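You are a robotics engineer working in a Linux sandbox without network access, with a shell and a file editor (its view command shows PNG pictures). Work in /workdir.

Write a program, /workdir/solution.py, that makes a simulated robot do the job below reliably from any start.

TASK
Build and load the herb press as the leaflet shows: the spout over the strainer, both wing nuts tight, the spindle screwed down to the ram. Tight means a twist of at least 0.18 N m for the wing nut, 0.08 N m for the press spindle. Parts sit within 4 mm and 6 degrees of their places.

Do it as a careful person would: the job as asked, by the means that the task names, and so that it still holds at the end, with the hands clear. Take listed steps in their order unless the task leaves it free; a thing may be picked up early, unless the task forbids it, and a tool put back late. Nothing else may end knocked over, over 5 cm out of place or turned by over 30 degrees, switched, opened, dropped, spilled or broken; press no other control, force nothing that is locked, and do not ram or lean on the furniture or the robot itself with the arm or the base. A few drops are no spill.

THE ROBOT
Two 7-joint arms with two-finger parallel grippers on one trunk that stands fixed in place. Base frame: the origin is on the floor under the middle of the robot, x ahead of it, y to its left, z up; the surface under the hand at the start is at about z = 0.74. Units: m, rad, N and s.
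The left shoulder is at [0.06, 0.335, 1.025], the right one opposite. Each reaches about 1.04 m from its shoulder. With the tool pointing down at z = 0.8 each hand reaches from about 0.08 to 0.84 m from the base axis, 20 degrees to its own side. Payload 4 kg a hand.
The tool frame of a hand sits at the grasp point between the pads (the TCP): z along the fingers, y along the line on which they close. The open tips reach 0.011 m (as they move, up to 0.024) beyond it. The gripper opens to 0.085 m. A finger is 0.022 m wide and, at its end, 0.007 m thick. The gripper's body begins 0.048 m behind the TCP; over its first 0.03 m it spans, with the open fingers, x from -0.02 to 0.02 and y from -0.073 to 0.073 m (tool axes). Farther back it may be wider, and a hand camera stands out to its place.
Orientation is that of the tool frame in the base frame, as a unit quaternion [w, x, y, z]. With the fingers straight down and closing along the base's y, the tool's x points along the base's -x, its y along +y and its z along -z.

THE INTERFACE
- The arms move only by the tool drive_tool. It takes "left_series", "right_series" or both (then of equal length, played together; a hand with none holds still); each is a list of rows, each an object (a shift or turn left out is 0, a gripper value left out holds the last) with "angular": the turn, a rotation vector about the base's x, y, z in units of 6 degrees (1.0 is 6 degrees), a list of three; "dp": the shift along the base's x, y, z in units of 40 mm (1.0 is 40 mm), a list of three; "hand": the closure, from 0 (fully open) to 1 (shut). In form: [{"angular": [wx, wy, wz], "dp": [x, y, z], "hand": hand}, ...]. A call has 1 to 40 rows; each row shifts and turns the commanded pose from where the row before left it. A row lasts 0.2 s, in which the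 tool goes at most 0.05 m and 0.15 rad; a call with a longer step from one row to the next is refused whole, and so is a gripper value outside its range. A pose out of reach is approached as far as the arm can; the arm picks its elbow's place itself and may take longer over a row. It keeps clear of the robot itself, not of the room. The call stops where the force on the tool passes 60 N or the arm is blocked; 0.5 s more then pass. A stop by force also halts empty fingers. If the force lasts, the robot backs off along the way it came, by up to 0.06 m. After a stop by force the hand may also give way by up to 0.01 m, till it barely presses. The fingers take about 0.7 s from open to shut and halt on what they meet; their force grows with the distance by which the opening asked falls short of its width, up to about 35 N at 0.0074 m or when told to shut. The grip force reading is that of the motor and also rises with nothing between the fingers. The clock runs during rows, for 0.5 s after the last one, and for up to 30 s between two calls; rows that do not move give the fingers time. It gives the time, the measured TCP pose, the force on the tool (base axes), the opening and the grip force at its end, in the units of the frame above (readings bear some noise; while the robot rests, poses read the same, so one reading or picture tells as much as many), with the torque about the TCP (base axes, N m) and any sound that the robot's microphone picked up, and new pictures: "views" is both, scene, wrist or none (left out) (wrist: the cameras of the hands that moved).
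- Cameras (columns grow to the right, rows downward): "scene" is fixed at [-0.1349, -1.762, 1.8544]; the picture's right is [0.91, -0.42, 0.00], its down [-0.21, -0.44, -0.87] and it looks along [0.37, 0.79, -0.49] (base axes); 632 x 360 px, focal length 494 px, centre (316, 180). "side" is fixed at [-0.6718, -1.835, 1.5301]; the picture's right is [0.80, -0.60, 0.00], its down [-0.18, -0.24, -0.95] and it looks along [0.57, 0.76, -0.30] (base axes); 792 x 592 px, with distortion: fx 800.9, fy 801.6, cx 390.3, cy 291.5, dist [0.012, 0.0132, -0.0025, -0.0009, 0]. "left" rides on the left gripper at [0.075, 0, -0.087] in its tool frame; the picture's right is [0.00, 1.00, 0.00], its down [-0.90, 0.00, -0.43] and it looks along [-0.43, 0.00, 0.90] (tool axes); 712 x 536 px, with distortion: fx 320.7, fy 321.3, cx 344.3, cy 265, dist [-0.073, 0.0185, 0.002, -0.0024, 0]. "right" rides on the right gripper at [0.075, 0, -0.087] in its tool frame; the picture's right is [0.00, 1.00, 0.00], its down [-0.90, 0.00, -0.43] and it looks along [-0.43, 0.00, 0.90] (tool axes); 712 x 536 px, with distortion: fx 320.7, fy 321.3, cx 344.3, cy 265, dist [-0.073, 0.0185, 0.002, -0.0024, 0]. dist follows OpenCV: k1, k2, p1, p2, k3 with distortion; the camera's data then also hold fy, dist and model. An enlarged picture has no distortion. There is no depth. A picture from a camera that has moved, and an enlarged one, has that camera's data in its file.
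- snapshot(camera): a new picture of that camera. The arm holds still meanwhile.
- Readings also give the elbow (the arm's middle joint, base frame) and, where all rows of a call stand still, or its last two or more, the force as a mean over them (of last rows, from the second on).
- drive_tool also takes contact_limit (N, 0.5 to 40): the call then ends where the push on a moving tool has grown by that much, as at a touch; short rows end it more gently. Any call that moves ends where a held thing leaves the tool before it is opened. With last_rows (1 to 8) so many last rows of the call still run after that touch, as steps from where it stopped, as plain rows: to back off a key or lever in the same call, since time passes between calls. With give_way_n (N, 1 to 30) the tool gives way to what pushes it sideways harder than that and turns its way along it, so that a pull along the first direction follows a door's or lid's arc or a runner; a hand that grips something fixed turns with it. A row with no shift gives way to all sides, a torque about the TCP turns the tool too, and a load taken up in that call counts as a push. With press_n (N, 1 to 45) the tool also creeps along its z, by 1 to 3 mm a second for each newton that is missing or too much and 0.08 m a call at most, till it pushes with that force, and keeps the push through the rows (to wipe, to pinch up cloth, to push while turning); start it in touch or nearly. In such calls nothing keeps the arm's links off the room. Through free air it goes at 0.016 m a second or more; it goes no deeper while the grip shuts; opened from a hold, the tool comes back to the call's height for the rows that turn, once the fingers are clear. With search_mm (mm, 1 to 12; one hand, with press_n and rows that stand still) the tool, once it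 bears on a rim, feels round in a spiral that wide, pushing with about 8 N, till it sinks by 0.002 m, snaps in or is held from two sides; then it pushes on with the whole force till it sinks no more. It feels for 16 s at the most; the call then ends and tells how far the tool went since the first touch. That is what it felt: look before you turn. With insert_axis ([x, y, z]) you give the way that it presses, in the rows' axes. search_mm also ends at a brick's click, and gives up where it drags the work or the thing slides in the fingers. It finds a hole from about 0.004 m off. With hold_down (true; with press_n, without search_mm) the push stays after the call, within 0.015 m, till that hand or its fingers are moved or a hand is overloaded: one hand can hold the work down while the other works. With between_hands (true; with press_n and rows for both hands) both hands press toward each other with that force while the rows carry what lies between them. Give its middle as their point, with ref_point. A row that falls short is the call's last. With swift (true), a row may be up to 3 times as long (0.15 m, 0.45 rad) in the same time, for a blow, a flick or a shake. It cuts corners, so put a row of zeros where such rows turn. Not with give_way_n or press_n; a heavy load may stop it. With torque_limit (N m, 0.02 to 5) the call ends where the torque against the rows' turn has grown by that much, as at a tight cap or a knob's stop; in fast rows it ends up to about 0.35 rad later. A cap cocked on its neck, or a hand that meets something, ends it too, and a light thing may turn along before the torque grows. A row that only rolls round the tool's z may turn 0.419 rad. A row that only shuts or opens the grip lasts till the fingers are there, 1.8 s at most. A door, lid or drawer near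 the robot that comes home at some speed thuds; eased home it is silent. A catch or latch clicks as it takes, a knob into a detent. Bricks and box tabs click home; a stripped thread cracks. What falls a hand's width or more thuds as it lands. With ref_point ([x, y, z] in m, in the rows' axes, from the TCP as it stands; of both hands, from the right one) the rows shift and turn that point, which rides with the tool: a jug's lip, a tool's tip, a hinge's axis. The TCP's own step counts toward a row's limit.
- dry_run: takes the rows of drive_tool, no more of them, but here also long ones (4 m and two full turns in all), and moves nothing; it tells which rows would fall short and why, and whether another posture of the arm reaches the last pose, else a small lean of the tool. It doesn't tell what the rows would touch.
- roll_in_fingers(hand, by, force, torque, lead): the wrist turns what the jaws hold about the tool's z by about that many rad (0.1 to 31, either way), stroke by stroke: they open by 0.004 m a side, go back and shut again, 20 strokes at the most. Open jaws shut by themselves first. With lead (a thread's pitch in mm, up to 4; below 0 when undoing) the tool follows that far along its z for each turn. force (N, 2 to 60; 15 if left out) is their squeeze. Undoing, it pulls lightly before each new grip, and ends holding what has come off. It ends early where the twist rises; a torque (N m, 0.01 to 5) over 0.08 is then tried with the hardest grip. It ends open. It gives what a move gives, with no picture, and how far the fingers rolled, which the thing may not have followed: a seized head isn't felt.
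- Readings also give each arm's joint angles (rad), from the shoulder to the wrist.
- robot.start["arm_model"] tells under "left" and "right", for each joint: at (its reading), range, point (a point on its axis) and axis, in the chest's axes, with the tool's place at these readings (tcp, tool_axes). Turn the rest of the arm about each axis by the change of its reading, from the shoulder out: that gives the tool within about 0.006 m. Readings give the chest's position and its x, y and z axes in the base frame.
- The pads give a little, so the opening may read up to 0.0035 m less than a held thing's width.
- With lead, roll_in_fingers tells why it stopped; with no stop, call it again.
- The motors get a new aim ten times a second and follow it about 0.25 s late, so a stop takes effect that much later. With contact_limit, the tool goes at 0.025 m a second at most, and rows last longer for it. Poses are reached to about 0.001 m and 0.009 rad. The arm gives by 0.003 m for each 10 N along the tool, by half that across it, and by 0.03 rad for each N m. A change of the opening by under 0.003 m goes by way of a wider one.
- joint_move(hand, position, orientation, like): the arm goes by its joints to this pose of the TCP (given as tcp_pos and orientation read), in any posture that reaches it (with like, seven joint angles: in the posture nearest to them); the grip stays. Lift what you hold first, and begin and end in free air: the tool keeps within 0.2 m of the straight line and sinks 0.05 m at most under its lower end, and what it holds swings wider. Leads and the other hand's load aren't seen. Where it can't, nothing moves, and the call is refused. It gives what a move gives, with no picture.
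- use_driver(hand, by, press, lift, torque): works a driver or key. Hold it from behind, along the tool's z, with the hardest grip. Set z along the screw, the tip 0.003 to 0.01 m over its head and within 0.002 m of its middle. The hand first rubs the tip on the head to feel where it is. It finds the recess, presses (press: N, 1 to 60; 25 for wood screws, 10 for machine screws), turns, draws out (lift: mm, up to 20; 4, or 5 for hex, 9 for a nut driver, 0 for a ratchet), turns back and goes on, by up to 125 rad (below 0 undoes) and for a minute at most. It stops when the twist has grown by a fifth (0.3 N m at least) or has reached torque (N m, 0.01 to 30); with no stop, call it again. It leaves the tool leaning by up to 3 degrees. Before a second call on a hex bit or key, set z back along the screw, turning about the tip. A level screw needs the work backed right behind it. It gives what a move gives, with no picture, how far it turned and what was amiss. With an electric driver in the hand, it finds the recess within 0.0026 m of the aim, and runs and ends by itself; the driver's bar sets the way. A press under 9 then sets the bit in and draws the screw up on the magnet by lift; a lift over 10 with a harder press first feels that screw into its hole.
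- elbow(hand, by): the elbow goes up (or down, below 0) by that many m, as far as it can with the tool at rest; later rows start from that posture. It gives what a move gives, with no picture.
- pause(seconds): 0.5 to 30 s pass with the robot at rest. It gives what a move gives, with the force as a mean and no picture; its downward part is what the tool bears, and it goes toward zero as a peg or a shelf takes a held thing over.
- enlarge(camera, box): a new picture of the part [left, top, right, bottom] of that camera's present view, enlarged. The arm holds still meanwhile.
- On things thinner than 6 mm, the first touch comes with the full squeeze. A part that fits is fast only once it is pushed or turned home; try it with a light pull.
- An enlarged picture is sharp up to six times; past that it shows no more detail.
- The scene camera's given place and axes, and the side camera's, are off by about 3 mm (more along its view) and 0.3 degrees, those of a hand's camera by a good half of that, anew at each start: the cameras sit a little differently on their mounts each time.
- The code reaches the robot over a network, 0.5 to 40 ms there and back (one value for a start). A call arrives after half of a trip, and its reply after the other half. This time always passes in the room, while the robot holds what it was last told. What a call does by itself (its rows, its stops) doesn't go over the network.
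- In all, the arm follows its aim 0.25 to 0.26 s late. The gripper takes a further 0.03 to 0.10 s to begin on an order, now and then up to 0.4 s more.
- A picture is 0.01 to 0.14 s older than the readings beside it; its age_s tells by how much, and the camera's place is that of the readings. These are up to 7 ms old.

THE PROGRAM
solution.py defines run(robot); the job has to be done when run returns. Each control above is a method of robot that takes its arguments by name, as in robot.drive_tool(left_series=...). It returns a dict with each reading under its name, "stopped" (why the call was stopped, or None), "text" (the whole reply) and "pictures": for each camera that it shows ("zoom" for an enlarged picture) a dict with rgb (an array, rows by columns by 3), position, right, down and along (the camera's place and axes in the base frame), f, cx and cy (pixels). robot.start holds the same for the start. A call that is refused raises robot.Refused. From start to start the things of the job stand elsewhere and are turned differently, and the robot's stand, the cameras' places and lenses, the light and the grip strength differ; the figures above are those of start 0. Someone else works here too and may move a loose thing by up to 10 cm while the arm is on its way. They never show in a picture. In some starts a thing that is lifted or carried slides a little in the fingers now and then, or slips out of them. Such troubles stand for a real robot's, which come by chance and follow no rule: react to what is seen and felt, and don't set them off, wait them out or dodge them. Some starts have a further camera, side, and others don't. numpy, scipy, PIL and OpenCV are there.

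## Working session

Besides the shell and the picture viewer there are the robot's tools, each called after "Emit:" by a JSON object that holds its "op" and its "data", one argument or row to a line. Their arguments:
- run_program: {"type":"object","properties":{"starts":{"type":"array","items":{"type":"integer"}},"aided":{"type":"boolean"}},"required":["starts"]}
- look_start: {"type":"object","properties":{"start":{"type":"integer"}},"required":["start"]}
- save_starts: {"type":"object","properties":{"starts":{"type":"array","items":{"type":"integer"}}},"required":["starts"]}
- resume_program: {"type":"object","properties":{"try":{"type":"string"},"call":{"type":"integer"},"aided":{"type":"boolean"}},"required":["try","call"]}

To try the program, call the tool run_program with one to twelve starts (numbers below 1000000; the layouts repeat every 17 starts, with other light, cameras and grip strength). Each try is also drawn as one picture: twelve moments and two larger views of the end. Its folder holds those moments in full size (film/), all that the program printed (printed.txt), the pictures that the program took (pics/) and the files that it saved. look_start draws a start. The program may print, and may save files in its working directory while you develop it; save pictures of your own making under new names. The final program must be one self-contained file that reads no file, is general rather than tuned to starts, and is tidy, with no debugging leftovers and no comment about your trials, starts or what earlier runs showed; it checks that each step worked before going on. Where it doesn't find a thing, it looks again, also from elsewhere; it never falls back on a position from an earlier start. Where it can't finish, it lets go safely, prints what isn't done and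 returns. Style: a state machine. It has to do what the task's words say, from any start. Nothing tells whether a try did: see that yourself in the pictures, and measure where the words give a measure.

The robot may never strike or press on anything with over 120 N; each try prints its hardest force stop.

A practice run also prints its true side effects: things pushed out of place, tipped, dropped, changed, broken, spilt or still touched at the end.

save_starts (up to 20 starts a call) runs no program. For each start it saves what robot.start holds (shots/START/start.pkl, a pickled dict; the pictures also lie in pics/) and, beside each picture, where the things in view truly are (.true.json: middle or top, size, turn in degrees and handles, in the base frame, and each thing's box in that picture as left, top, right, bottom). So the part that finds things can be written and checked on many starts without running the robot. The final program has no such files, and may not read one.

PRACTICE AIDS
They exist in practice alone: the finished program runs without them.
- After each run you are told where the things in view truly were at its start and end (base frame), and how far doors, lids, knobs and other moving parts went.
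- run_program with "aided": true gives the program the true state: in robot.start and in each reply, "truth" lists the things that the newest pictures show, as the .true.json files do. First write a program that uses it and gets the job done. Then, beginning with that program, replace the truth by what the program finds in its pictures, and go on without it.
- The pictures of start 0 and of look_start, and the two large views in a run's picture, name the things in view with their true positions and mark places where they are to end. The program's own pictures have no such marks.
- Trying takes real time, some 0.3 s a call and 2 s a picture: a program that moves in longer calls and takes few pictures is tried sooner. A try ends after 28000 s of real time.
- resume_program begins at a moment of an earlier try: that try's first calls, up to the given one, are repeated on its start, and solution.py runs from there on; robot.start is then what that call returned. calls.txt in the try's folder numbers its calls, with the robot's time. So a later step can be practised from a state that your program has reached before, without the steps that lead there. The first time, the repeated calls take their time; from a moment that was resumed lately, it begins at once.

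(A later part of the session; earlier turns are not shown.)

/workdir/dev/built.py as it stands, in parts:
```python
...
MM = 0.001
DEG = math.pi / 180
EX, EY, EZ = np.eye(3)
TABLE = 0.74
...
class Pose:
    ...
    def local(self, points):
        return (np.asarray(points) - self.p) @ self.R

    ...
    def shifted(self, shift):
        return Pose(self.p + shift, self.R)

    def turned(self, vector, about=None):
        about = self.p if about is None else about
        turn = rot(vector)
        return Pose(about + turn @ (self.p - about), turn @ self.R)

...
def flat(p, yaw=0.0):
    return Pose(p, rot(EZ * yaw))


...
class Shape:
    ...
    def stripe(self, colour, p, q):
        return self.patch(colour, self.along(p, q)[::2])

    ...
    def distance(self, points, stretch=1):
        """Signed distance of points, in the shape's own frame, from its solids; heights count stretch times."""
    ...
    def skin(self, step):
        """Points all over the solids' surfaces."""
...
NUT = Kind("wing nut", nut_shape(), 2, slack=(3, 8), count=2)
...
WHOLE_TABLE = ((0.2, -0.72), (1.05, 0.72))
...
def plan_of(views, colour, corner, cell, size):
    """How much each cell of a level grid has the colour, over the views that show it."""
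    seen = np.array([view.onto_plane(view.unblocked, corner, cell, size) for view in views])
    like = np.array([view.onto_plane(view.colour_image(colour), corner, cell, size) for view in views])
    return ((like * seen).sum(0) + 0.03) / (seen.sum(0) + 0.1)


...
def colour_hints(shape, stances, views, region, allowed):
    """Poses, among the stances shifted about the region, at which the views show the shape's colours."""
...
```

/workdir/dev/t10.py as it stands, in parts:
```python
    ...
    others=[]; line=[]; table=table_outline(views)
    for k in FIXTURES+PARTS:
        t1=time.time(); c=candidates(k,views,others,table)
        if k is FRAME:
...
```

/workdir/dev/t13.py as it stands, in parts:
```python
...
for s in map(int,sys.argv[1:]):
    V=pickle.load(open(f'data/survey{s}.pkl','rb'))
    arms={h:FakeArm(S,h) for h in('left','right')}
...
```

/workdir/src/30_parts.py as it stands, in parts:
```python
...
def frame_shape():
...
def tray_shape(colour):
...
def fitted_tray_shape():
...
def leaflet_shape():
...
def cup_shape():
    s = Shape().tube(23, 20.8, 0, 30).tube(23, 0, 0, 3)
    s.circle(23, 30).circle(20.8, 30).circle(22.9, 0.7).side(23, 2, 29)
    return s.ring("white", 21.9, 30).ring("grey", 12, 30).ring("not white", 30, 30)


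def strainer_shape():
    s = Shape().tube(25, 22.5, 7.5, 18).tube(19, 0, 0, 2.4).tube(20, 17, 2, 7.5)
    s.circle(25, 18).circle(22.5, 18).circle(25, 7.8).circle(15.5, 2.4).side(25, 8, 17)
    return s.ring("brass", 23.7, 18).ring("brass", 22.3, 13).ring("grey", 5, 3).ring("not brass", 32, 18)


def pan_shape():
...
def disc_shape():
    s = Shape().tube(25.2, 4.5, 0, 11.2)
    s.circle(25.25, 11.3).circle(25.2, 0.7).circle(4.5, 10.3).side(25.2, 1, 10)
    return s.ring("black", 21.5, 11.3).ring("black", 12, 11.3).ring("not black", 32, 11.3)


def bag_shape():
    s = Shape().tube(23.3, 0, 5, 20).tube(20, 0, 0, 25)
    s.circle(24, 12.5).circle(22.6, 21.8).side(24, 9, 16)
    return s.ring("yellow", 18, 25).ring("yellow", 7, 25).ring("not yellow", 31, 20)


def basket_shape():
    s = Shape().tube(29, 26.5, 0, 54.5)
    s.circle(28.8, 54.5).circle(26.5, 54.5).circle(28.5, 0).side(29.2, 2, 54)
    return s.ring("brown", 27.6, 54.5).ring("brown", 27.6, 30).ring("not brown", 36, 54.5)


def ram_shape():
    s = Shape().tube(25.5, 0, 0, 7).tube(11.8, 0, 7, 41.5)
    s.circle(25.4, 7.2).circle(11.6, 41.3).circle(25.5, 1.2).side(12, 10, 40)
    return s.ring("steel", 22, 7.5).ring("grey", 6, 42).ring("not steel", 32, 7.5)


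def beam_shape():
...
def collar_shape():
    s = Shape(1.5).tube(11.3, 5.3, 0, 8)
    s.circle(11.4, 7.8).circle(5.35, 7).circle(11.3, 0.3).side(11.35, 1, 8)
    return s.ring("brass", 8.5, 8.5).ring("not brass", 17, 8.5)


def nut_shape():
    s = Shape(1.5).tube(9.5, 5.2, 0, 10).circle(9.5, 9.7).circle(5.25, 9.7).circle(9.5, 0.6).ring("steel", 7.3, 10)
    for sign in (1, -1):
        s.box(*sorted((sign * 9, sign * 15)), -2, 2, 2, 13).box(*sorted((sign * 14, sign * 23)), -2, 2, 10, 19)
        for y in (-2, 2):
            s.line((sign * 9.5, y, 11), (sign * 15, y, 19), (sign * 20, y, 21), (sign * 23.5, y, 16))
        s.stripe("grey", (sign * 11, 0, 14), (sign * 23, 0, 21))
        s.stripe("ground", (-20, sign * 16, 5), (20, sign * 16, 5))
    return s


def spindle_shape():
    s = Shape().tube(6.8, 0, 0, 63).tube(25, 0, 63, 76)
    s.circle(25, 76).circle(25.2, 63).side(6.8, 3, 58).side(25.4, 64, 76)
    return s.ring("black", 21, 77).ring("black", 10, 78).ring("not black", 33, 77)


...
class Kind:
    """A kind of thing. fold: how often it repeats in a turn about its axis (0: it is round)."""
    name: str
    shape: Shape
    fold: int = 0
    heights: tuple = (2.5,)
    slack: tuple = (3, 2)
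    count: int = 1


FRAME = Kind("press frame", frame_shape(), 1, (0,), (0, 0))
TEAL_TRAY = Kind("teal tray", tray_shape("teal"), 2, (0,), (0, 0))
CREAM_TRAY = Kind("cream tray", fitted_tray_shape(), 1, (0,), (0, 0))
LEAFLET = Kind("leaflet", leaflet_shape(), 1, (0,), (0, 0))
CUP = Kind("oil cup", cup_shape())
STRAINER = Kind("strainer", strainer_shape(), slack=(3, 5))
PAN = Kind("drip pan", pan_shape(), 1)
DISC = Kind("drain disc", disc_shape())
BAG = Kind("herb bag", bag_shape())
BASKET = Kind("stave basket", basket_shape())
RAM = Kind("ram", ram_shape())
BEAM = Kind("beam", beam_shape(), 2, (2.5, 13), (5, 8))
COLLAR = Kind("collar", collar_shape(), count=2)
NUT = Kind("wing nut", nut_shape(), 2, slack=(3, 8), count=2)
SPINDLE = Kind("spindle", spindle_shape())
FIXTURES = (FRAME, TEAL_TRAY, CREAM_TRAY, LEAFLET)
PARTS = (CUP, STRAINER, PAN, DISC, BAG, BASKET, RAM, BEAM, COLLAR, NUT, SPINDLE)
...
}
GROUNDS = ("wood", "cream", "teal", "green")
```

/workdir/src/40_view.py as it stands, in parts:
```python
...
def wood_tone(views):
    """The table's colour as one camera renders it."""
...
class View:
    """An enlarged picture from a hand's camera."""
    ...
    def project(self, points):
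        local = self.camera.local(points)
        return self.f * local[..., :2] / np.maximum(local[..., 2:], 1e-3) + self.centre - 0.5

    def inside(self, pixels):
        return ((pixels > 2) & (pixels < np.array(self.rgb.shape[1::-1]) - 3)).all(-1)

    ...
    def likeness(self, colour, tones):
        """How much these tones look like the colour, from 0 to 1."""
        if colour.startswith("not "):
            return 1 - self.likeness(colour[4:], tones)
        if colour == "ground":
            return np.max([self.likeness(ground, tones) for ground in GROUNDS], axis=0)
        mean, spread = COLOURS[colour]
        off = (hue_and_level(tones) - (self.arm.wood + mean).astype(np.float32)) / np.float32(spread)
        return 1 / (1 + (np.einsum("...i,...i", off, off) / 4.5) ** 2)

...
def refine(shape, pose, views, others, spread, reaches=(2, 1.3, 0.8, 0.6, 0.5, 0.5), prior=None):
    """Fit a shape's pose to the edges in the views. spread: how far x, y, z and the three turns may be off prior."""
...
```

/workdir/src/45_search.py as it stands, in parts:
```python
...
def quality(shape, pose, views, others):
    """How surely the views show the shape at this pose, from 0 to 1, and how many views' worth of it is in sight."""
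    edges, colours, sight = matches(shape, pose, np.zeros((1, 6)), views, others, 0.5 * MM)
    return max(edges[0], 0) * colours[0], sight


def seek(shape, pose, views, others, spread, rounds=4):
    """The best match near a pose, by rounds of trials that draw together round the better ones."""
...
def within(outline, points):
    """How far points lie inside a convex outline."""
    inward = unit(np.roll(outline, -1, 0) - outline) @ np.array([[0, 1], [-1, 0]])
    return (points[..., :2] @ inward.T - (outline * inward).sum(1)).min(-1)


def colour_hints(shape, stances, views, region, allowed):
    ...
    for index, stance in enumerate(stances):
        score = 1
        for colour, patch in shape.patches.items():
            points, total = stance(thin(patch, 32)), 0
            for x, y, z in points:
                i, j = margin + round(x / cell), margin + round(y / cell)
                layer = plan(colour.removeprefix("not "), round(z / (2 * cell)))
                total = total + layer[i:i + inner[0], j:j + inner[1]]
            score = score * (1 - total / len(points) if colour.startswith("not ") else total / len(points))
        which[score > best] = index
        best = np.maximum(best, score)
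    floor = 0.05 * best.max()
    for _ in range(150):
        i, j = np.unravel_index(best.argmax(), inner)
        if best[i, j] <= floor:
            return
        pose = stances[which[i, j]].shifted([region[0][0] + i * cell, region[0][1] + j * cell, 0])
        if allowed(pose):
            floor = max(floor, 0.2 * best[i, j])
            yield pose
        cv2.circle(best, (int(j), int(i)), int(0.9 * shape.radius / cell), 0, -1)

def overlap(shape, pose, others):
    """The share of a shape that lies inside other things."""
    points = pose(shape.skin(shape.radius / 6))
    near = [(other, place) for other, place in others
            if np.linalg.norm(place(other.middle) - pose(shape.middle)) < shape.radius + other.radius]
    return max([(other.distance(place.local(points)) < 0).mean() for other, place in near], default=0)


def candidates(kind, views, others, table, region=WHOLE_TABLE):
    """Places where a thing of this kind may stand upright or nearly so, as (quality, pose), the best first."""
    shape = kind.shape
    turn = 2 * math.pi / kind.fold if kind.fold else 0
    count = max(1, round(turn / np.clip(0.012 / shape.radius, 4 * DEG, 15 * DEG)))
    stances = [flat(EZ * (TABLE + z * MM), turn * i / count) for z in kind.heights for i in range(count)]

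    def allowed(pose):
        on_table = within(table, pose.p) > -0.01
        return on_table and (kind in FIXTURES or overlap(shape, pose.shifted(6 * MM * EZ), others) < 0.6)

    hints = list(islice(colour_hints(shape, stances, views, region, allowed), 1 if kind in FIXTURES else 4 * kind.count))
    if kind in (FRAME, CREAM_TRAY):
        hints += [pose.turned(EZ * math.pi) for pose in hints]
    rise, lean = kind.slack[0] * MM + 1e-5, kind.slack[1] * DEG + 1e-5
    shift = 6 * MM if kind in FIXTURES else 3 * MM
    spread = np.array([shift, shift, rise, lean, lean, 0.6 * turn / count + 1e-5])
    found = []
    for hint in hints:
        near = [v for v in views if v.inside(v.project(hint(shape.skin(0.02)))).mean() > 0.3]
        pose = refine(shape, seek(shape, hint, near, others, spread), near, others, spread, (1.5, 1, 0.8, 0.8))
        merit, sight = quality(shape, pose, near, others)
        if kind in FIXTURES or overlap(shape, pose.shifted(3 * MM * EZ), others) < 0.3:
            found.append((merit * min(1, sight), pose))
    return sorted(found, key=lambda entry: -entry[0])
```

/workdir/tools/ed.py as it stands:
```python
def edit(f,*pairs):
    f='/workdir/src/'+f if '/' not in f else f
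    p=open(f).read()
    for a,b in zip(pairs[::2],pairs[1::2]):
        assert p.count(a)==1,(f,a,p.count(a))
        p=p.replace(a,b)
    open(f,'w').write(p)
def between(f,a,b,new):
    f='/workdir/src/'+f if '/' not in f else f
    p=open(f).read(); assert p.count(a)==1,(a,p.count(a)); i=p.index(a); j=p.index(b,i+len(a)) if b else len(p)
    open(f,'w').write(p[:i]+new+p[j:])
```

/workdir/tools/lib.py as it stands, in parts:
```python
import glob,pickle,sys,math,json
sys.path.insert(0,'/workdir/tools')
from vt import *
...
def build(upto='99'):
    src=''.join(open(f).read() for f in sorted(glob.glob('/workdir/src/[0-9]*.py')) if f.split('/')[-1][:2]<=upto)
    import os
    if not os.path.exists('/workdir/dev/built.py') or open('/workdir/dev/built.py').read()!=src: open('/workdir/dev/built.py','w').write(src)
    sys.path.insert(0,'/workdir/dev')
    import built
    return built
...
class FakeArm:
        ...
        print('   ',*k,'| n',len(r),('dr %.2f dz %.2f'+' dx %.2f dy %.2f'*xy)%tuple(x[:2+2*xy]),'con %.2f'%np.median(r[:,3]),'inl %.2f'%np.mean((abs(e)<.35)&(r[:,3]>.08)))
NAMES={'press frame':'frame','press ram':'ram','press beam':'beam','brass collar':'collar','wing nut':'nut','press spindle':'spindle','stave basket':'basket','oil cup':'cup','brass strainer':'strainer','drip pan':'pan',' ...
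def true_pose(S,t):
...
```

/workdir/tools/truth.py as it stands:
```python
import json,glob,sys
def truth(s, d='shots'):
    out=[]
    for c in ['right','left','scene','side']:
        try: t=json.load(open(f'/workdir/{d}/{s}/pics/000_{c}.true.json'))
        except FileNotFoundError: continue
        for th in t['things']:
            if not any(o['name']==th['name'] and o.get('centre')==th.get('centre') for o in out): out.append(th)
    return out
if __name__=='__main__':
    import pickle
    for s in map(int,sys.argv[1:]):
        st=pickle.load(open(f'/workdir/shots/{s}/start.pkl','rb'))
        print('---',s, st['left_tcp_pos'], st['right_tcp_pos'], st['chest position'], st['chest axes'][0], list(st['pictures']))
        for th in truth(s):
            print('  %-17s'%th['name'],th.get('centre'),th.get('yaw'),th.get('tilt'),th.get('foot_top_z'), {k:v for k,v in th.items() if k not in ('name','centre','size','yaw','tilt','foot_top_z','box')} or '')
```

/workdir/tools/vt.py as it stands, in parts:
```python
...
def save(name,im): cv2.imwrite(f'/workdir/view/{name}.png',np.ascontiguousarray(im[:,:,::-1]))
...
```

View /workdir/view/nuts.png

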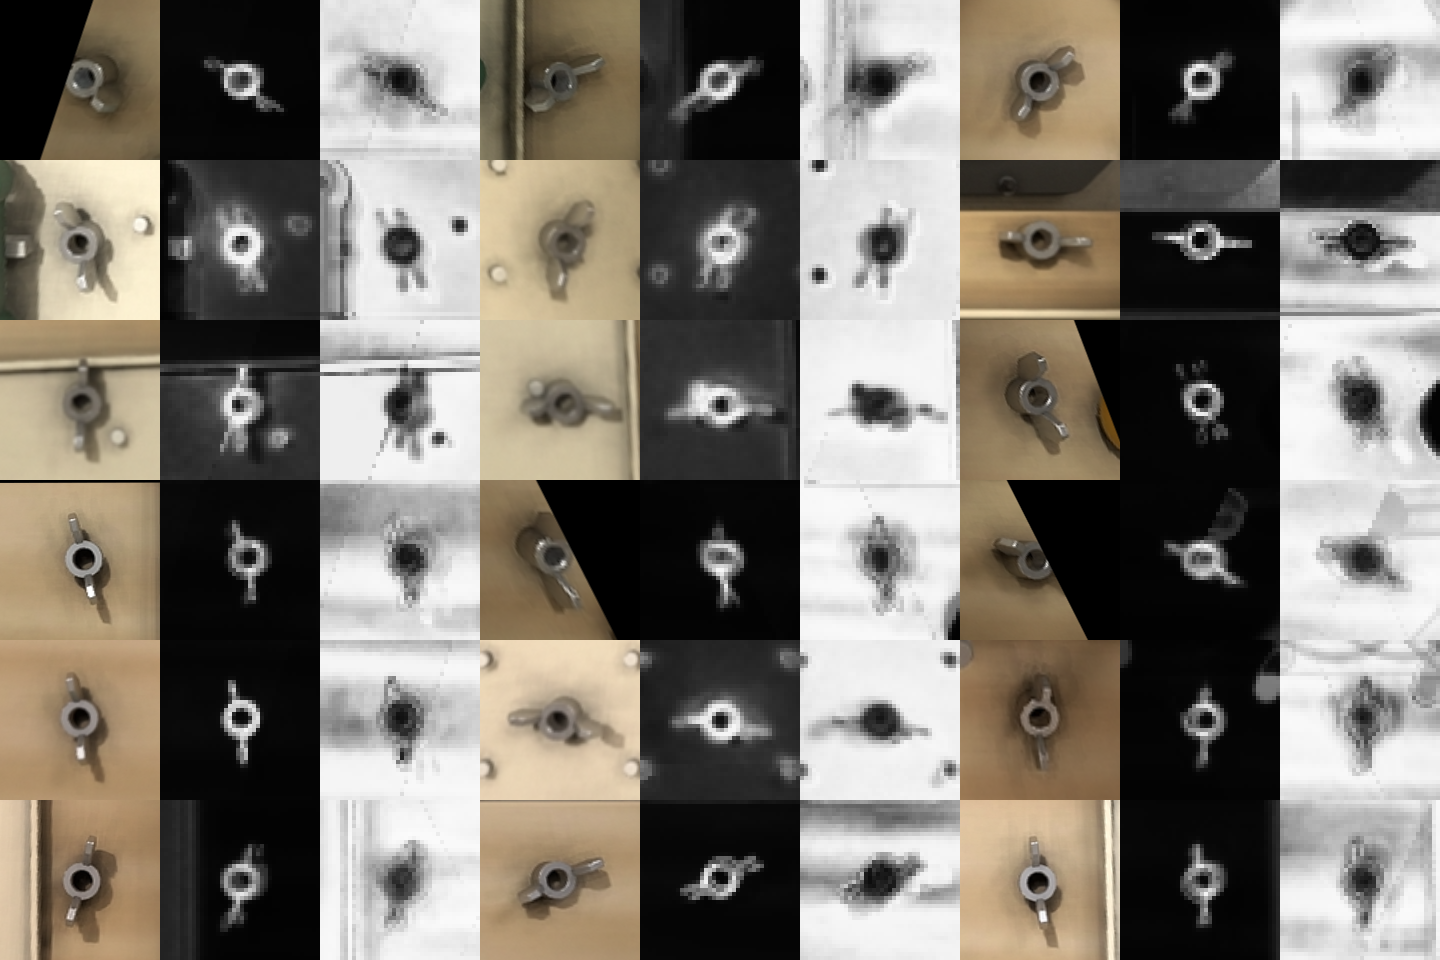

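```bash
cd /workdir && python - <<'E'
import sys; sys.path.insert(0,'tools')
from ed import *
between('45_search.py','def overlap(','def candidates(','''def overlap(shape, pose, others):
    """The share of a shape that lies inside the frame or a tray, or that shares its spot with some other thing."""
    points, shares = pose(shape.skin(shape.radius / 6)), [0]
    for other, place in others:
        if np.linalg.norm(place(other.middle) - pose(shape.middle)) < shape.radius + other.radius:
            bears = any(other is kind.shape for kind in SUPPORTS)
            shares.append((other.distance(place.local(points), 1 if bears else 0) <= 0).mean())
    return max(shares)


''')
edit('45_search.py','''        if kind in FIXTURES or overlap(shape, pose.shifted(3 * MM * EZ), others) < 0.3:
            found.append((merit * min(1, sight), pose))
    return sorted(found, key=lambda entry: -entry[0])''','''        found.append((merit * min(1, sight), pose))
    kept = []
    for merit, pose in sorted(found, key=lambda entry: -entry[0]):
        rivals = others + [(shape, place) for _, place in kept]
        if kind in FIXTURES or overlap(shape, pose.shifted(3 * MM * EZ), rivals) < 0.3:
            kept.append((merit, pose))
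    return kept''',
'''    for _ in range(150):''','''    for _ in range(300):''')
edit('30_parts.py','''FIXTURES = (FRAME, TEAL_TRAY, CREAM_TRAY, LEAFLET)''','''SUPPORTS = (FRAME, TEAL_TRAY, CREAM_TRAY)
FIXTURES = SUPPORTS + (LEAFLET,)''')
E
sed -i 's/for k in FIXTURES+PARTS:/for k in FIXTURES+(PAN,BEAM,DISC,SPINDLE,BAG,STRAINER,CUP,BASKET,RAM,COLLAR,NUT):/' dev/t10.py
python -c "import sys; sys.path.insert(0,'tools'); import lib; lib.build('45')"
export OMP_NUM_THREADS=1 OPENBLAS_NUM_THREADS=1; (python dev/t10.py 0 1 2 3 4 5 6 7 > /tmp/a.txt 2>&1 &  python dev/t10.py 8 9 10 11 12 13 15 16 > /tmp/b.txt 2>&1; wait); cat /tmp/a.txt /tmp/b.txt | sed -E 's/\([^)]*\)//g'
```

```text
0 43s frame 0.41 x0.06[59. -6.]89; tray 0.67; tray 0.68 x0.58[ 54. -36.]90; leaflet  x0.60[ 82. -32.]-80; pan 0.69 x0.00[105. -25.]-11; beam 0.57 x0.02[42. -2.]3; disc 0.70 x0.14[ 60. -57.]0; spindle 0.57 x0.06[ 94. -65.]-0; bag 0.52 x0.04[103. -67.]-0; strainer 0.52 x0.00[105. -21.]0; cup 0.64 x0.18[ 72. -23.]0; basket 0.32 x0.06[77.  7.]0; ram 0.55 x0.00[105. -47.]0; collar 0.63 0.52 x0.00[ 99. -16.]0; nut 0.40 MISS x0.08[40. 55.]24
1 41s frame 0.42 x0.07[42. -2.]168; tray 0.75; tray 0.58 x0.54[ 49. -27.]90; leaflet  x0.52[ 76. -14.]-105; pan 0.67 x0.00[103. -15.]-126; beam 0.63; disc 0.71 x0.08[ 51. -46.]0; spindle 0.60 x0.18[39. 11.]-0; bag 0.52 x0.05[92. 65.]-0; strainer 0.56; cup 0.58 x0.00[105. -17.]0; basket 0.33 x0.02[97. 13.]0; ram 0.41 x0.00[104. -17.]0; collar 0.62 0.58 x0.00[ 93. -45.]-0; nut 0.36 MISS x0.09[ 75. -19.]77
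2 30s frame 0.40 x0.09[57.  5.]-37; tray 0.76; tray 0.67 x0.59[ 49. -26.]90; leaflet  x0.54[ 74. -13.]-94; pan 0.70 x0.09[32. -1.]-104; beam 0.73 x0.08[38.  5.]-7; disc 0.80 x0.10[ 51. -30.]-0; spindle 0.59 x0.07[88. 63.]-0; bag 0.70 x0.03[93. 66.]0; strainer 0.62; cup 0.67 x0.00[103. -14.]0; basket 0.27 x0.04[42. -9.]-0; ram 0.43 x0.00[97. -9.]0; collar 0.66 0.60 x0.06[37. 19.]0; nut 0.36 MISS x0.06[37. 65.]158
3 31s frame 0.38 x0.08[ 64. -11.]-68; tray 0.59; tray 0.68 x0.55[ 52. -43.]92; leaflet  x0.65[ 83. -28.]-101; pan 0.63 x0.00[ 35. -45.]-167; beam 0.68; disc 0.65 x0.13[ 46. -26.]-0; spindle 0.64 x0.07[49. 10.]0; bag 0.72 x0.01[ 92. -67.]0; strainer 0.67; cup 0.67 x0.18[105.  -9.]0; basket 0.37 x0.09[101.  -4.]-0; ram 0.42; collar 0.63 0.62 x0.06[43.  6.]0; nut 0.40 0.33 x0.03[53. 50.]22
4 35s frame 0.46 x0.07[54.  3.]-93; tray 0.56; tray 0.61 x0.55[ 50. -31.]90; leaflet  x0.57[ 78. -24.]-86; pan 0.69 x0.00[104. -26.]79; beam 0.64 x0.02[40.  7.]37; disc 0.71 x0.25[42. 30.]-0; spindle 0.57 x0.11[39. 34.]0; bag 0.56 x0.00[105. -42.]0; strainer 0.65 x0.00[104. -10.]0; cup 0.72 x0.05[ 79. -31.]-0; basket 0.27 x0.06[ 67. -23.]0; ram 0.51 x0.10[92. -2.]0; collar 0.69 0.64 x0.02[103.   7.]-0; nut  MISS x0.06[32. 60.]159
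5 37s frame 0.44 x0.07[58.  3.]-100; tray 0.66; tray 0.63 x0.49[ 64. -31.]90; leaflet  x0.52[ 91. -25.]-96; pan 0.65 x0.13[72. 41.]-103; beam 0.63 x0.10[ 66. -12.]128; disc 0.71 x0.12[ 88. -17.]-0; spindle 0.51 x0.10[51. 38.]-0; bag 0.44; strainer 0.53 x0.07[78. -3.]-0; cup 0.66 x0.18[ 50. -15.]0; basket 0.33 x0.03[ 77. -12.]0; ram 0.54 x0.01[ 64. -60.]0; collar 0.69 0.61; nut 0.43 MISS x0.05[46. 60.]-154
6 28s frame 0.38 x0.07[61. -5.]-97; tray 0.71; tray 0.54 x0.48[ 54. -32.]90; leaflet  x0.59[ 78. -21.]-91; pan 0.70 x0.00[103. -23.]-68; beam 0.61 x0.01[61. 11.]104; disc 0.67 x0.07[41. -9.]-0; spindle 0.65 x0.14[47. 27.]-0; bag 0.70; strainer 0.61 x0.00[104. -40.]-0; cup 0.67 x0.00[ 99. -36.]0; basket 0.34 x0.05[86.  5.]-0; ram 0.42 x0.00[102. -35.]0; collar 0.59 0.57 x0.02[105.  12.]0; nut 0.33 MISS x0.04[58. 60.]16
7 34s frame 0.44 x0.07[63. -1.]86; tray 0.62; tray 0.59 x0.46[ 60. -31.]90; leaflet  x0.66[ 87. -20.]-94; pan 0.60 x0.14[74. 29.]-167; beam 0.68 x0.01[65. 16.]56; disc 0.73 x0.13[ 75. -21.]0; spindle 0.52 x0.14[43.  6.]0; bag 0.41; strainer 0.56; cup 0.70 x0.19[ 61. -28.]0; basket 0.27 x0.04[42. -9.]-0; ram 0.47 x0.03[ 78. -61.]0; collar 0.68 0.68; nut  MISS x0.05[44. 60.]20
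8 44s frame 0.41 x0.06[62.  2.]87; tray  x0.70[50. 37.]93; tray 0.60 x0.52[ 52. -26.]91; leaflet  x0.62[ 78. -11.]-96; pan 0.68 x0.06[106. -31.]17; beam 0.65 x0.09[49. -8.]17; disc 0.53 x0.04[ 64. -22.]0; spindle 0.51 x0.13[30.  9.]-0; bag 0.54 x0.04[93. 65.]-0; strainer 0.56; cup 0.70 x0.17[ 43. -25.]-0; basket 0.27 x0.05[97. 15.]-0; ram 0.42 x0.00[104. -17.]0; collar 0.68 0.59 x0.00[64. 20.]-0; nut  MISS x0.11[ 77. -16.]97
9 41s frame 0.34 x0.07[63. -1.]90; tray 0.62; tray 0.60 x0.52[ 59. -31.]90; leaflet  x0.66[ 88. -21.]-79; pan 0.69 x0.06[78. 32.]-137; beam 0.65 x0.02[64. 16.]53; disc 0.71 x0.12[ 81. -33.]-0; spindle 0.61 x0.10[ 91. -33.]0; bag 0.55; strainer 0.65; cup 0.67 x0.05[ 89. -28.]0; basket 0.38 x0.02[94. 29.]0; ram 0.51 x0.02[ 69. -60.]-0; collar 0.71 0.60; nut 0.43 MISS x0.13[ 89. -24.]108
10 28s frame 0.44 x0.07[53. -3.]25; tray 0.58; tray 0.71 x0.62[ 45. -36.]90; leaflet  x0.53[ 70. -21.]-95; pan 0.67 x0.00[93. -7.]-119; beam 0.66; disc 0.69 x0.06[ 64. -40.]0; spindle 0.55 x0.21[33. 30.]-0; bag 0.52 x0.00[ 95. -65.]0; strainer 0.61; cup 0.70 x0.36[ 45. -51.]-0; basket 0.32 x0.05[88.  7.]0; ram 0.54 x0.09[80. -0.]0; collar 0.63 0.63 x0.04[90. -0.]-0; nut  MISS x0.07[105.  48.]84
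11 37s frame 0.46 x0.07[57. -2.]84; tray 0.67; tray 0.56 x0.53[ 53. -32.]90; leaflet  x0.58[ 82. -26.]-76; pan 0.68 x0.00[103. -24.]5; beam 0.65 x0.10[ 48. -17.]97; disc 0.73 x0.06[ 62. -35.]0; spindle 0.60 x0.08[68. 21.]-0; bag 0.74 x0.00[104. -10.]0; strainer 0.60 x0.00[105. -12.]0; cup 0.67 x0.17[ 50. -31.]-0; basket 0.31 x0.06[ 68. -17.]0; ram 0.41 x0.00[103. -27.]0; collar 0.64 0.59 x0.00[104. -10.]0; nut 0.40 MISS x0.05[57. 60.]18
12 33s frame 0.34 x0.07[51. -8.]98; tray 0.61; tray 0.63 x0.54[ 47. -38.]93; leaflet  x0.52[ 71. -32.]-86; pan 0.66 x0.23[106.  50.]147; beam 0.56 x0.03[36.  7.]133; disc 0.75 x0.09[ 69. -50.]-0; spindle 0.54 x0.17[42. 32.]0; bag 0.57 x0.00[ 92. -65.]-0; strainer 0.58 x0.02[ 41. -47.]-0; cup 0.60 x0.19[35. -4.]-0; basket 0.27 x0.04[ 38. -23.]-0; ram 0.58 x0.21[105.  53.]0; collar 0.68 0.58 x0.01[87. -4.]-1; nut 0.42 MISS x0.10[104.  49.]78
13 34s frame 0.44 x0.05[54. 12.]-88; tray 0.71; tray 0.67 x0.52[ 59. -21.]90; leaflet  x0.65[ 87. -11.]-91; pan 0.62 x0.01[ 38. -49.]-80; beam 0.69 x0.08[66. 13.]133; disc 0.74 x0.11[70. 50.]-0; spindle 0.60 x0.16[50. 56.]0; bag 0.50 x0.02[93. 66.]-0; strainer 0.57 x0.00[94. 67.]0; cup 0.57 x0.05[ 87. -18.]-0; basket 0.29 x0.05[98. 13.]0; ram 0.53 x0.02[52. 70.]-0; collar 0.65 0.60; nut  MISS x0.14[ 87. -14.]110
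15 29s frame 0.37 x0.06[ 57. -11.]89; tray 0.75; tray 0.60 x0.52[ 54. -41.]90; leaflet  x0.64[ 83. -26.]-97; pan 0.68 x0.00[105. -22.]-11; beam 0.62; disc 0.70 x0.06[ 66. -38.]-0; spindle 0.61 x0.09[69.  0.]0; bag 0.58 x0.00[ 93. -66.]-0; strainer 0.55 x0.00[105. -12.]0; cup 0.68; basket 0.30 x0.05[ 69. -11.]-0; ram 0.52 x0.00[104. -24.]0; collar 0.65 0.59; nut 0.36 0.33 x0.08[86. -6.]34
16 30s frame 0.39 x0.05[58.  6.]178; tray 0.68; tray 0.58 x0.53[ 49. -26.]90; leaflet  x0.60[ 76. -17.]-88; pan 0.65 x0.00[99. -5.]-52; beam 0.61; disc 0.73 x0.08[ 47. -13.]-0; spindle 0.59 x0.13[39.  8.]-0; bag 0.47; strainer 0.59; cup 0.63 x0.16[ 57. -18.]0; basket 0.31 x0.17[41. 51.]-0; ram 0.39 x0.01[ 58. -56.]-0; collar 0.67 0.55; nut  MISS x0.04[55. 66.]174
```

```bash
cd /workdir && cat > dev/t14.py <<'E'
import sys; sys.path.insert(0,'/workdir/tools')
from lib import *
S=build('45'); from built import *
np.set_printoptions(precision=3,suppress=True,linewidth=150)
for s in map(int,sys.argv[1:]):
    V=pickle.load(open(f'data/survey{s}.pkl','rb'))
    arms={h:FakeArm(S,h) for h in('left','right')}
    views=[View(z,arms[h]) for h,z,p,R,g in V]
    for a in arms.values(): a.wood=wood_tone([v for v in views if v.arm is a])
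    print([(t['centre'],t['yaw']) for t in truth(s) if t['name']=='wing nut'])
    stances=[flat(EZ*(TABLE+2.5*MM),math.pi*i/12) for i in range(12)]
    for h in islice(colour_hints(NUT.shape,stances,views,WHOLE_TABLE,lambda p:True),25): print(h.p[:2],round(h.yaw/DEG),end='; ')
    print()
    pl=[plan_of(views,col,np.array([0.15,-0.8,0.752]),0.002,(480,800)) for col in('steel','ground')]
    save('nuts',np.vstack([np.repeat((255*x).astype(np.uint8)[...,None],3,2) for x in pl]))
E
python dev/t14.py 4
```

```text
[([0.363, -0.123, 0.75], 17.0), ([0.525, -0.474, 0.75], 14.0)]
[0.282 0.52 ] 90; [0.284 0.19 ] 90; [0.426 0.6  ] 165; [0.366 0.6  ] 0; [0.284 0.448] 105; [0.504 0.602] 0; [0.284 0.544] 75; [0.282 0.47 ] 90; [ 0.726 -0.608] 0; [0.284 0.568] 105; [0.41  0.654] 30; [0.282 0.496] 90; [0.28  0.718] 165; [0.254 0.692] 165; [0.314 0.6  ] 165; [0.282 0.398] 90; [0.342 0.6  ] 15; [0.39 0.6 ] 15; [ 0.466 -0.61 ] 0; [0.27  0.598] 120; [ 0.574 -0.61 ] 0; [ 0.704 -0.61 ] 0; [0.39  0.624] 75; [0.284 0.42 ] 75; [0.386 0.682] 15; 
```

View /workdir/view/nuts.png

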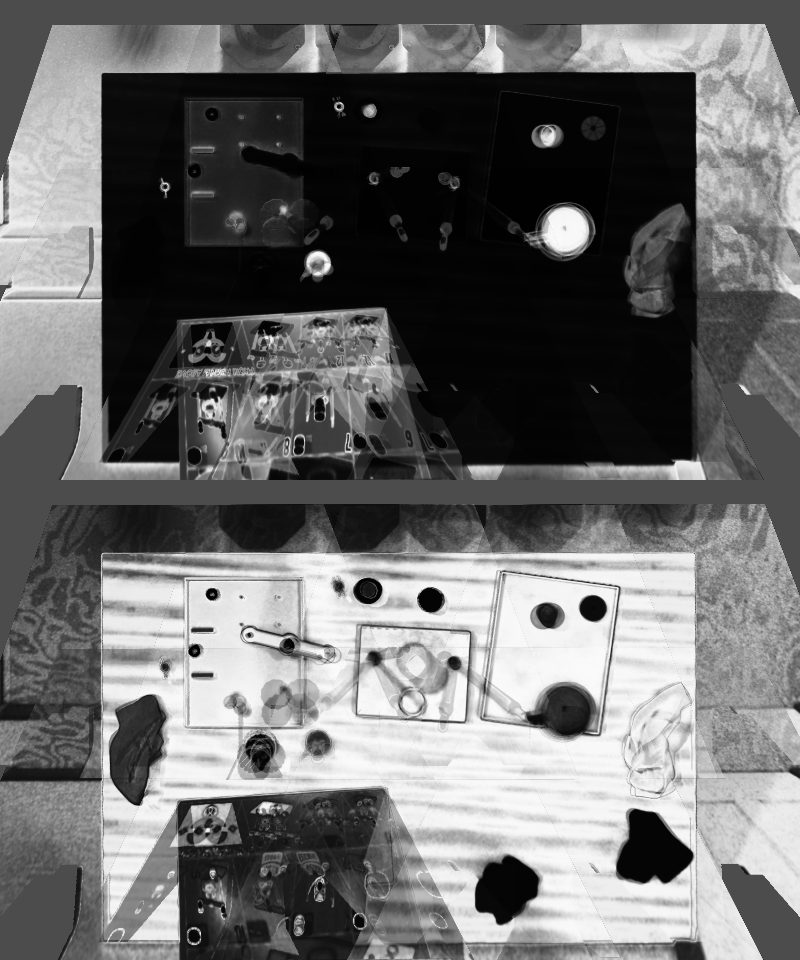

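```bash
cd /workdir && python - <<'E'
import sys; sys.path.insert(0,'tools')
from ed import *
edit('45_search.py','''            score = score * (1 - total / len(points) if colour.startswith("not ") else total / len(points))
''','''            share = 1 - total / len(points) if colour.startswith("not ") else total / len(points)
            score = score * share ** (4 if colour == "ground" else 1)
''')
edit('30_parts.py','''        s.stripe("grey", (sign * 11, 0, 14), (sign * 23, 0, 21))
        s.stripe("ground", (-20, sign * 16, 5), (20, sign * 16, 5))
''','''        s.stripe("grey", (sign * 10, 0, 11), (sign * 22, 0, 17))
        s.stripe("ground", (-20, sign * 17, 5), (20, sign * 17, 5)).stripe("ground", (sign * 30, -8, 5), (sign * 30, 8, 5))
''')
E
python dev/t14.py 4 7 10 13
```

```text
[([0.363, -0.123, 0.75], 17.0), ([0.525, -0.474, 0.75], 14.0)]
[0.432 0.6  ] 150; [0.344 0.598] 15; [0.284 0.394] 105; [0.314 0.6  ] 150; [ 0.536 -0.394] 90; [ 0.444 -0.394] 90; [0.368 0.598] 15; [0.286 0.444] 105; [0.916 0.714] 45; [0.508 0.6  ] 15; [ 0.666 -0.174] 120; [0.286 0.418] 75; [0.562 0.6  ] 15; [0.284 0.574] 120; [0.852 0.718] 30; [0.576 0.538] 105; [0.486 0.602] 165; [0.41  0.602] 165; [ 0.362 -0.122] 15; [0.286 0.532] 75; [0.894 0.712] 165; [0.532 0.6  ] 165; [0.59  0.518] 135; [ 0.806 -0.606] 150; [0.286 0.47 ] 105; 
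[([0.77, -0.018, 0.75], -2.0), ([0.54, -0.173, 0.75], -15.0)]
[ 0.636 -0.396] 90; [0.466 0.602] 150; [ 0.546 -0.396] 90; [ 0.602 -0.274] 75; [0.592 0.602] 15; [ 0.616 -0.294] 0; [ 0.688 -0.332] 0; [ 0.88 -0.61] 30; [ 0.538 -0.172] 165; [ 0.906 -0.61 ] 165; [ 0.85 -0.61] 165; [ 0.824 -0.608] 165; [0.5 0.6] 15; [0.904 0.718] 45; [0.688 0.626] 15; [0.84  0.514] 0; [ 0.77  -0.016] 0; [0.616 0.6  ] 165; [0.38  0.114] 75; [0.378 0.04 ] 90; [0.568 0.6  ] 15; [ 0.98  -0.604] 0; [0.762 0.64 ] 90; [0.38  0.078] 75; [ 0.942 -0.618] 0; 
[([0.529, -0.191, 0.75], 152.0), ([0.617, -0.343, 0.75], 144.0)]
[ 0.616 -0.344] 150; [ 0.486 -0.448] 90; [0.706 0.642] 90; [ 0.528 -0.192] 150; [1.044 0.432] 75; [ 1.04  -0.456] 105; [1.044 0.396] 105; [ 0.888 -0.66 ] 30; [ 0.84 -0.66] 30; [0.844 0.712] 30; [ 0.864 -0.66 ] 165; [0.57  0.554] 15; [0.632 0.556] 0; [1.044 0.18 ] 75; [0.974 0.616] 30; [1.002 0.63 ] 30; [ 0.808 -0.66 ] 150; [ 1.04  -0.486] 105; [0.512 0.554] 15; [0.95 0.61] 0; [0.824 0.696] 30; [ 0.396 -0.444] 90; [0.664 0.558] 0; [0.87  0.564] 0; [0.708 0.62 ] 105; 
[([0.523, -0.362, 0.75], 4.0), ([0.429, -0.212, 0.75], 65.0)]
[ 0.548 -0.294] 90; [0.514 0.7  ] 0; [0.33  0.668] 75; [0.576 0.698] 165; [ 0.38 -0.3 ] 75; [0.492 0.698] 15; [0.33  0.408] 90; [0.446 0.698] 165; [ 0.636 -0.296] 90; [ 0.38 -0.11] 105; [0.314 0.436] 135; [ 0.38  -0.346] 105; [ 0.522 -0.362] 0; [0.304 0.398] 135; [0.652 0.698] 15; [ 0.376 -0.162] 90; [0.382 0.276] 75; [0.536 0.698] 165; [ 0.994 -0.51 ] 165; [0.378 0.2  ] 90; [ 0.428 -0.212] 60; [ 0.376 -0.136] 90; [0.306 0.636] 120; [0.378 0.08 ] 90; [ 0.716 -0.51 ] 165; 
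```

```bash
cd /workdir && python - <<'E'
import sys; sys.path.insert(0,'tools')
from ed import *
edit('45_search.py','''            share = 1 - total / len(points) if colour.startswith("not ") else total / len(points)
            score = score * share ** (4 if colour == "ground" else 1)
''','''            share = total / len(points)
            score = score * ((1 - share) ** 3 if colour.startswith("not ") else share)
''')
edit('30_parts.py','''        s.stripe("ground", (-20, sign * 17, 5), (20, sign * 17, 5)).stripe("ground", (sign * 30, -8, 5), (sign * 30, 8, 5))
''','''        s.stripe("not steel", (-16, sign * 15, 10), (16, sign * 15, 10))
        s.stripe("not steel", (sign * 30, -8, 10), (sign * 30, 8, 10))
''','''
GROUNDS = ("wood", "cream", "teal", "green")''','')
edit('40_view.py','''        if colour == "ground":
            return np.max([self.likeness(ground, tones) for ground in GROUNDS], axis=0)
''','')
E
python dev/t14.py 4 7 10 13 2
```

```text
[([0.363, -0.123, 0.75], 17.0), ([0.525, -0.474, 0.75], 14.0)]
[ 0.662 -0.17 ] 105; [ 0.522 -0.472] 15; [ 0.672 -0.15 ] 15; [ 0.896 -0.366] 90; [ 0.786 -0.282] 120; [0.42  0.294] 0; [ 0.784 -0.248] 75; [ 0.774 -0.052] 105; [ 0.37  -0.062] 90; [ 0.78  -0.148] 75; [ 0.778 -0.108] 120; [ 1.036 -0.102] 15; [ 0.78  -0.178] 105; [ 0.692 -0.16 ] 120; [ 0.362 -0.122] 15; [ 0.836 -0.392] 120; [ 0.772 -0.074] 75; [ 0.622 -0.604] 165; [ 0.796 -0.426] 120; [ 0.652 -0.604] 165; [ 0.788 -0.306] 75; [ 0.784 -0.032] 30; [ 0.786 -0.226] 75; [ 0.952 -0.368] 75; [ 0.832 -0.26 ] 45; Traceback (most recent call last):
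  File "/workdir/dev/t14.py", line 14, in <module>
    pl=[plan_of(views,col,np.array([0.15,-0.8,0.752]),0.002,(480,800)) for col in('steel','ground')]
        ~~~~~~~^^^^^^^^^^^^^^^^^^^^^^^^^^^^^^^^^^^^^^^^^^^^^^^^^^^^^^^
  File "/workdir/dev/built.py", line 714, in plan_of
    like = np.array([view.onto_plane(view.colour_image(colour), corner, cell, size) for view in views])
                                     ~~~~~~~~~~~~~~~~~^^^^^^^^
  File "/workdir/dev/built.py", line 551, in colour_image
    return self.likeness(colour, self.tone(1))
           ~~~~~~~~~~~~~^^^^^^^^^^^^^^^^^^^^^^
  File "/workdir/dev/built.py", line 545, in likeness
    mean, spread = COLOURS[colour]
                   ~~~~~~~^^^^^^^^
KeyError: 'ground'
```

```bash
cd /workdir && python - <<'E'
import sys; sys.path.insert(0,'tools')
from ed import *
edit('45_search.py','''else share)
''','''else share + 0.2 * (colour == "grey"))
''')
between('45_search.py','def candidates(',None,'''def settle(kind, hint, views, others, shift, twist):
    """The best match for a thing that rests near the hinted pose, as (quality, pose)."""
    shape = kind.shape
    rise, lean = kind.slack[0] * MM + 1e-5, kind.slack[1] * DEG + 1e-5
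    spread = np.array([shift, shift, rise, lean, lean, twist * bool(kind.fold) + 1e-5])
    near = [view for view in views if view.inside(view.project(hint(shape.skin(0.02)))).mean() > 0.3]
    pose = refine(shape, seek(shape, hint, near, others, spread), near, others, spread, (1.5, 1, 0.8, 0.8))
    merit, sight = quality(shape, pose, near, others)
    return merit * min(1, sight), pose


def search(kind, views, others, table, region=WHOLE_TABLE, wanted=1):
    """The likeliest places where things of this kind stand upright or nearly so, as (quality, pose)."""
    shape = kind.shape
    turn = 2 * math.pi / kind.fold if kind.fold else 0
    count = max(1, round(turn / np.clip(0.012 / shape.radius, 4 * DEG, 15 * DEG)))
    stances = [flat(EZ * (TABLE + z * MM), turn * i / count) for z in kind.heights for i in range(count)]

    def free(pose, rivals, rise, share):
        return kind in FIXTURES or overlap(shape, pose.shifted(rise * EZ), rivals) < share

    hints = colour_hints(shape, stances, views, region,
                         lambda pose: within(table, pose.p) > -0.01 and free(pose, others, 6 * MM, 0.6))
    found, kept = [], []
    for tried, hint in enumerate(islice(hints, 2 if kind in FIXTURES else 10 * wanted), 1):
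        for pose in (hint, hint.turned(EZ * math.pi))[:1 + (kind in (FRAME, CREAM_TRAY))]:
            found.append(settle(kind, pose, views, others, (6 if kind in FIXTURES else 3) * MM, 0.6 * turn / count))
        kept = []
        for merit, pose in sorted(found, key=lambda entry: -entry[0]):
            if merit > kind.least and free(pose, others + [(shape, place) for _, place in kept], 3 * MM, 0.3):
                kept.append((merit, pose))
        if sum(merit > 1.5 * kind.least for merit, _ in kept) >= wanted and (tried > wanted or kind in FIXTURES):
            break
    return kept[:wanted]
''')
edit('30_parts.py','''    """A kind of thing. fold: how often it repeats in a turn about its axis (0: it is round)."""
    name: str
    shape: Shape
''','''    """A kind of thing.

    least: the poorest match that still counts as seeing it. fold: how often it repeats in a turn about its axis
    (0: it is round). heights: how far above the table it may rest, in mm. slack: how far it may be off that, in mm
    and degrees.
    """
    name: str
    shape: Shape
    least: float
''',
'frame_shape(), 1,','frame_shape(), 0.17, 1,','tray_shape("teal"), 2','tray_shape("teal"), 0.25, 2','fitted_tray_shape(), 1','fitted_tray_shape(), 0.25, 1',
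'leaflet_shape(), 1','leaflet_shape(), 0.25, 1','", cup_shape())','", cup_shape(), 0.33)','", strainer_shape(), ','", strainer_shape(), 0.25, ','pan_shape(), 1','pan_shape(), 0.3, 1',
'", disc_shape())','", disc_shape(), 0.3)','", bag_shape())','", bag_shape(), 0.2)','", basket_shape())','", basket_shape(), 0.17)','", ram_shape())','", ram_shape(), 0.22)',
'beam_shape(), 2','beam_shape(), 0.28, 2','collar_shape(), count','collar_shape(), 0.25, count','nut_shape(), 2','nut_shape(), 0.17, 2','", spindle_shape())','", spindle_shape(), 0.28)')
E
sed -i 's/c=candidates(k,views,others,table)/c=search(k,views,others,table,wanted=k.count)/' dev/t10.py
python -c "import sys; sys.path.insert(0,'tools'); import lib; lib.build('45')"
export OMP_NUM_THREADS=1 OPENBLAS_NUM_THREADS=1; (python dev/t10.py 0 1 2 3 4 5 6 7 > /tmp/a.txt 2>&1 &  python dev/t10.py 8 9 10 11 12 13 15 16 > /tmp/b.txt 2>&1; wait); cat /tmp/a.txt /tmp/b.txt | sed -E 's/\([^)]*\)//g; s/leaflet[^;]*;//'
```

```text
0 29s frame 0.41; tray 0.67; tray 0.68;  pan 0.69; beam 0.57; disc 0.70; spindle 0.57; bag 0.52; strainer 0.52; cup 0.64; basket 0.33; ram 0.55; collar 0.63 0.52; nut 0.42 0.40
1 28s frame 0.42; tray 0.75; tray 0.58;  pan 0.67; beam 0.63; disc 0.71; spindle 0.60; bag 0.52; strainer 0.56; cup 0.58; basket 0.34; ram 0.41; collar 0.62 0.58; nut 0.41 0.34
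2 25s frame 0.40; tray 0.76; tray 0.67;  pan 0.70; beam 0.73; disc 0.80; spindle 0.59; bag 0.70; strainer 0.62; cup 0.67; basket 0.27; ram 0.43; collar 0.66 0.60; nut 0.40 0.34
3 27s frame 0.38; tray 0.59; tray 0.68;  pan 0.64; beam 0.68; disc 0.65; spindle 0.64; bag 0.72; strainer 0.67; cup 0.67; basket 0.37; ram 0.42; collar 0.63 0.62; nut 0.37 0.30
4 28s frame 0.46; tray 0.56; tray 0.61;  pan 0.69; beam 0.64; disc 0.71; spindle 0.57; bag 0.56; strainer 0.65; cup 0.72; basket 0.27; ram 0.51; collar 0.69 0.64; nut 0.37 0.29
5 30s frame 0.44; tray 0.66; tray 0.63;  pan 0.65; beam 0.63; disc 0.71; spindle 0.51; bag 0.44; strainer 0.53; cup 0.66; basket 0.33; ram 0.54; collar 0.69 0.61; nut 0.43 0.35
6 25s frame 0.38; tray 0.71; tray 0.54;  pan 0.70; beam 0.61; disc 0.67; spindle 0.64; bag 0.70; strainer 0.61; cup 0.67; basket 0.34; ram 0.42; collar 0.59 0.57; nut 0.41 0.30
7 25s frame 0.44; tray 0.62; tray 0.59;  pan 0.60; beam 0.68; disc 0.73; spindle 0.52; bag 0.41; strainer 0.56; cup 0.70; basket 0.28; ram 0.47; collar 0.68 0.67; nut 0.42 0.40
8 31s frame 0.41; tray  x0.70[50. 37.]93; tray 0.60;  pan 0.68; beam 0.65; disc 0.53; spindle 0.51; bag 0.54; strainer 0.56; cup 0.70; basket 0.27; ram 0.42; collar 0.68 0.59; nut 0.44 0.38
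9 29s frame 0.34; tray 0.62; tray 0.60;  pan 0.69; beam 0.65; disc 0.71; spindle 0.61; bag 0.55; strainer 0.65; cup 0.67; basket 0.38; ram 0.51; collar 0.71 0.60; nut 0.44 0.30
10 26s frame 0.44; tray 0.58; tray 0.71;  pan 0.67; beam 0.66; disc 0.69; spindle 0.54; bag 0.52; strainer 0.61; cup 0.70; basket 0.32; ram 0.54; collar 0.63 0.63; nut 0.42 0.40
11 28s frame 0.46; tray 0.67; tray 0.56;  pan 0.68; beam 0.65; disc 0.73; spindle 0.60; bag 0.74; strainer 0.60; cup 0.67; basket 0.31; ram 0.41; collar 0.64 0.59; nut 0.42 0.36
12 27s frame 0.34; tray 0.61; tray 0.63;  pan 0.66; beam 0.56; disc 0.75; spindle 0.54; bag 0.57; strainer 0.58; cup 0.60; basket 0.27; ram 0.58; collar 0.68 0.58; nut 0.42 0.34
13 32s frame 0.44; tray 0.71; tray 0.67;  pan 0.62; beam 0.69; disc 0.74; spindle 0.60; bag 0.50; strainer 0.57; cup 0.57; basket 0.21; ram 0.53; collar 0.65 0.60; nut 0.46 0.34
15 24s frame 0.37; tray 0.75; tray 0.60;  pan 0.68; beam 0.62; disc 0.70; spindle 0.61; bag 0.58; strainer 0.55; cup 0.68; basket 0.30; ram 0.52; collar 0.65 0.59; nut 0.37 0.36
16 22s frame 0.39; tray 0.68; tray 0.58;  pan 0.66; beam 0.61; disc 0.73; spindle 0.59; bag 0.47; strainer 0.59; cup 0.63; basket 0.32; ram 0.39; collar 0.67 0.55; nut 0.42 0.36
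```

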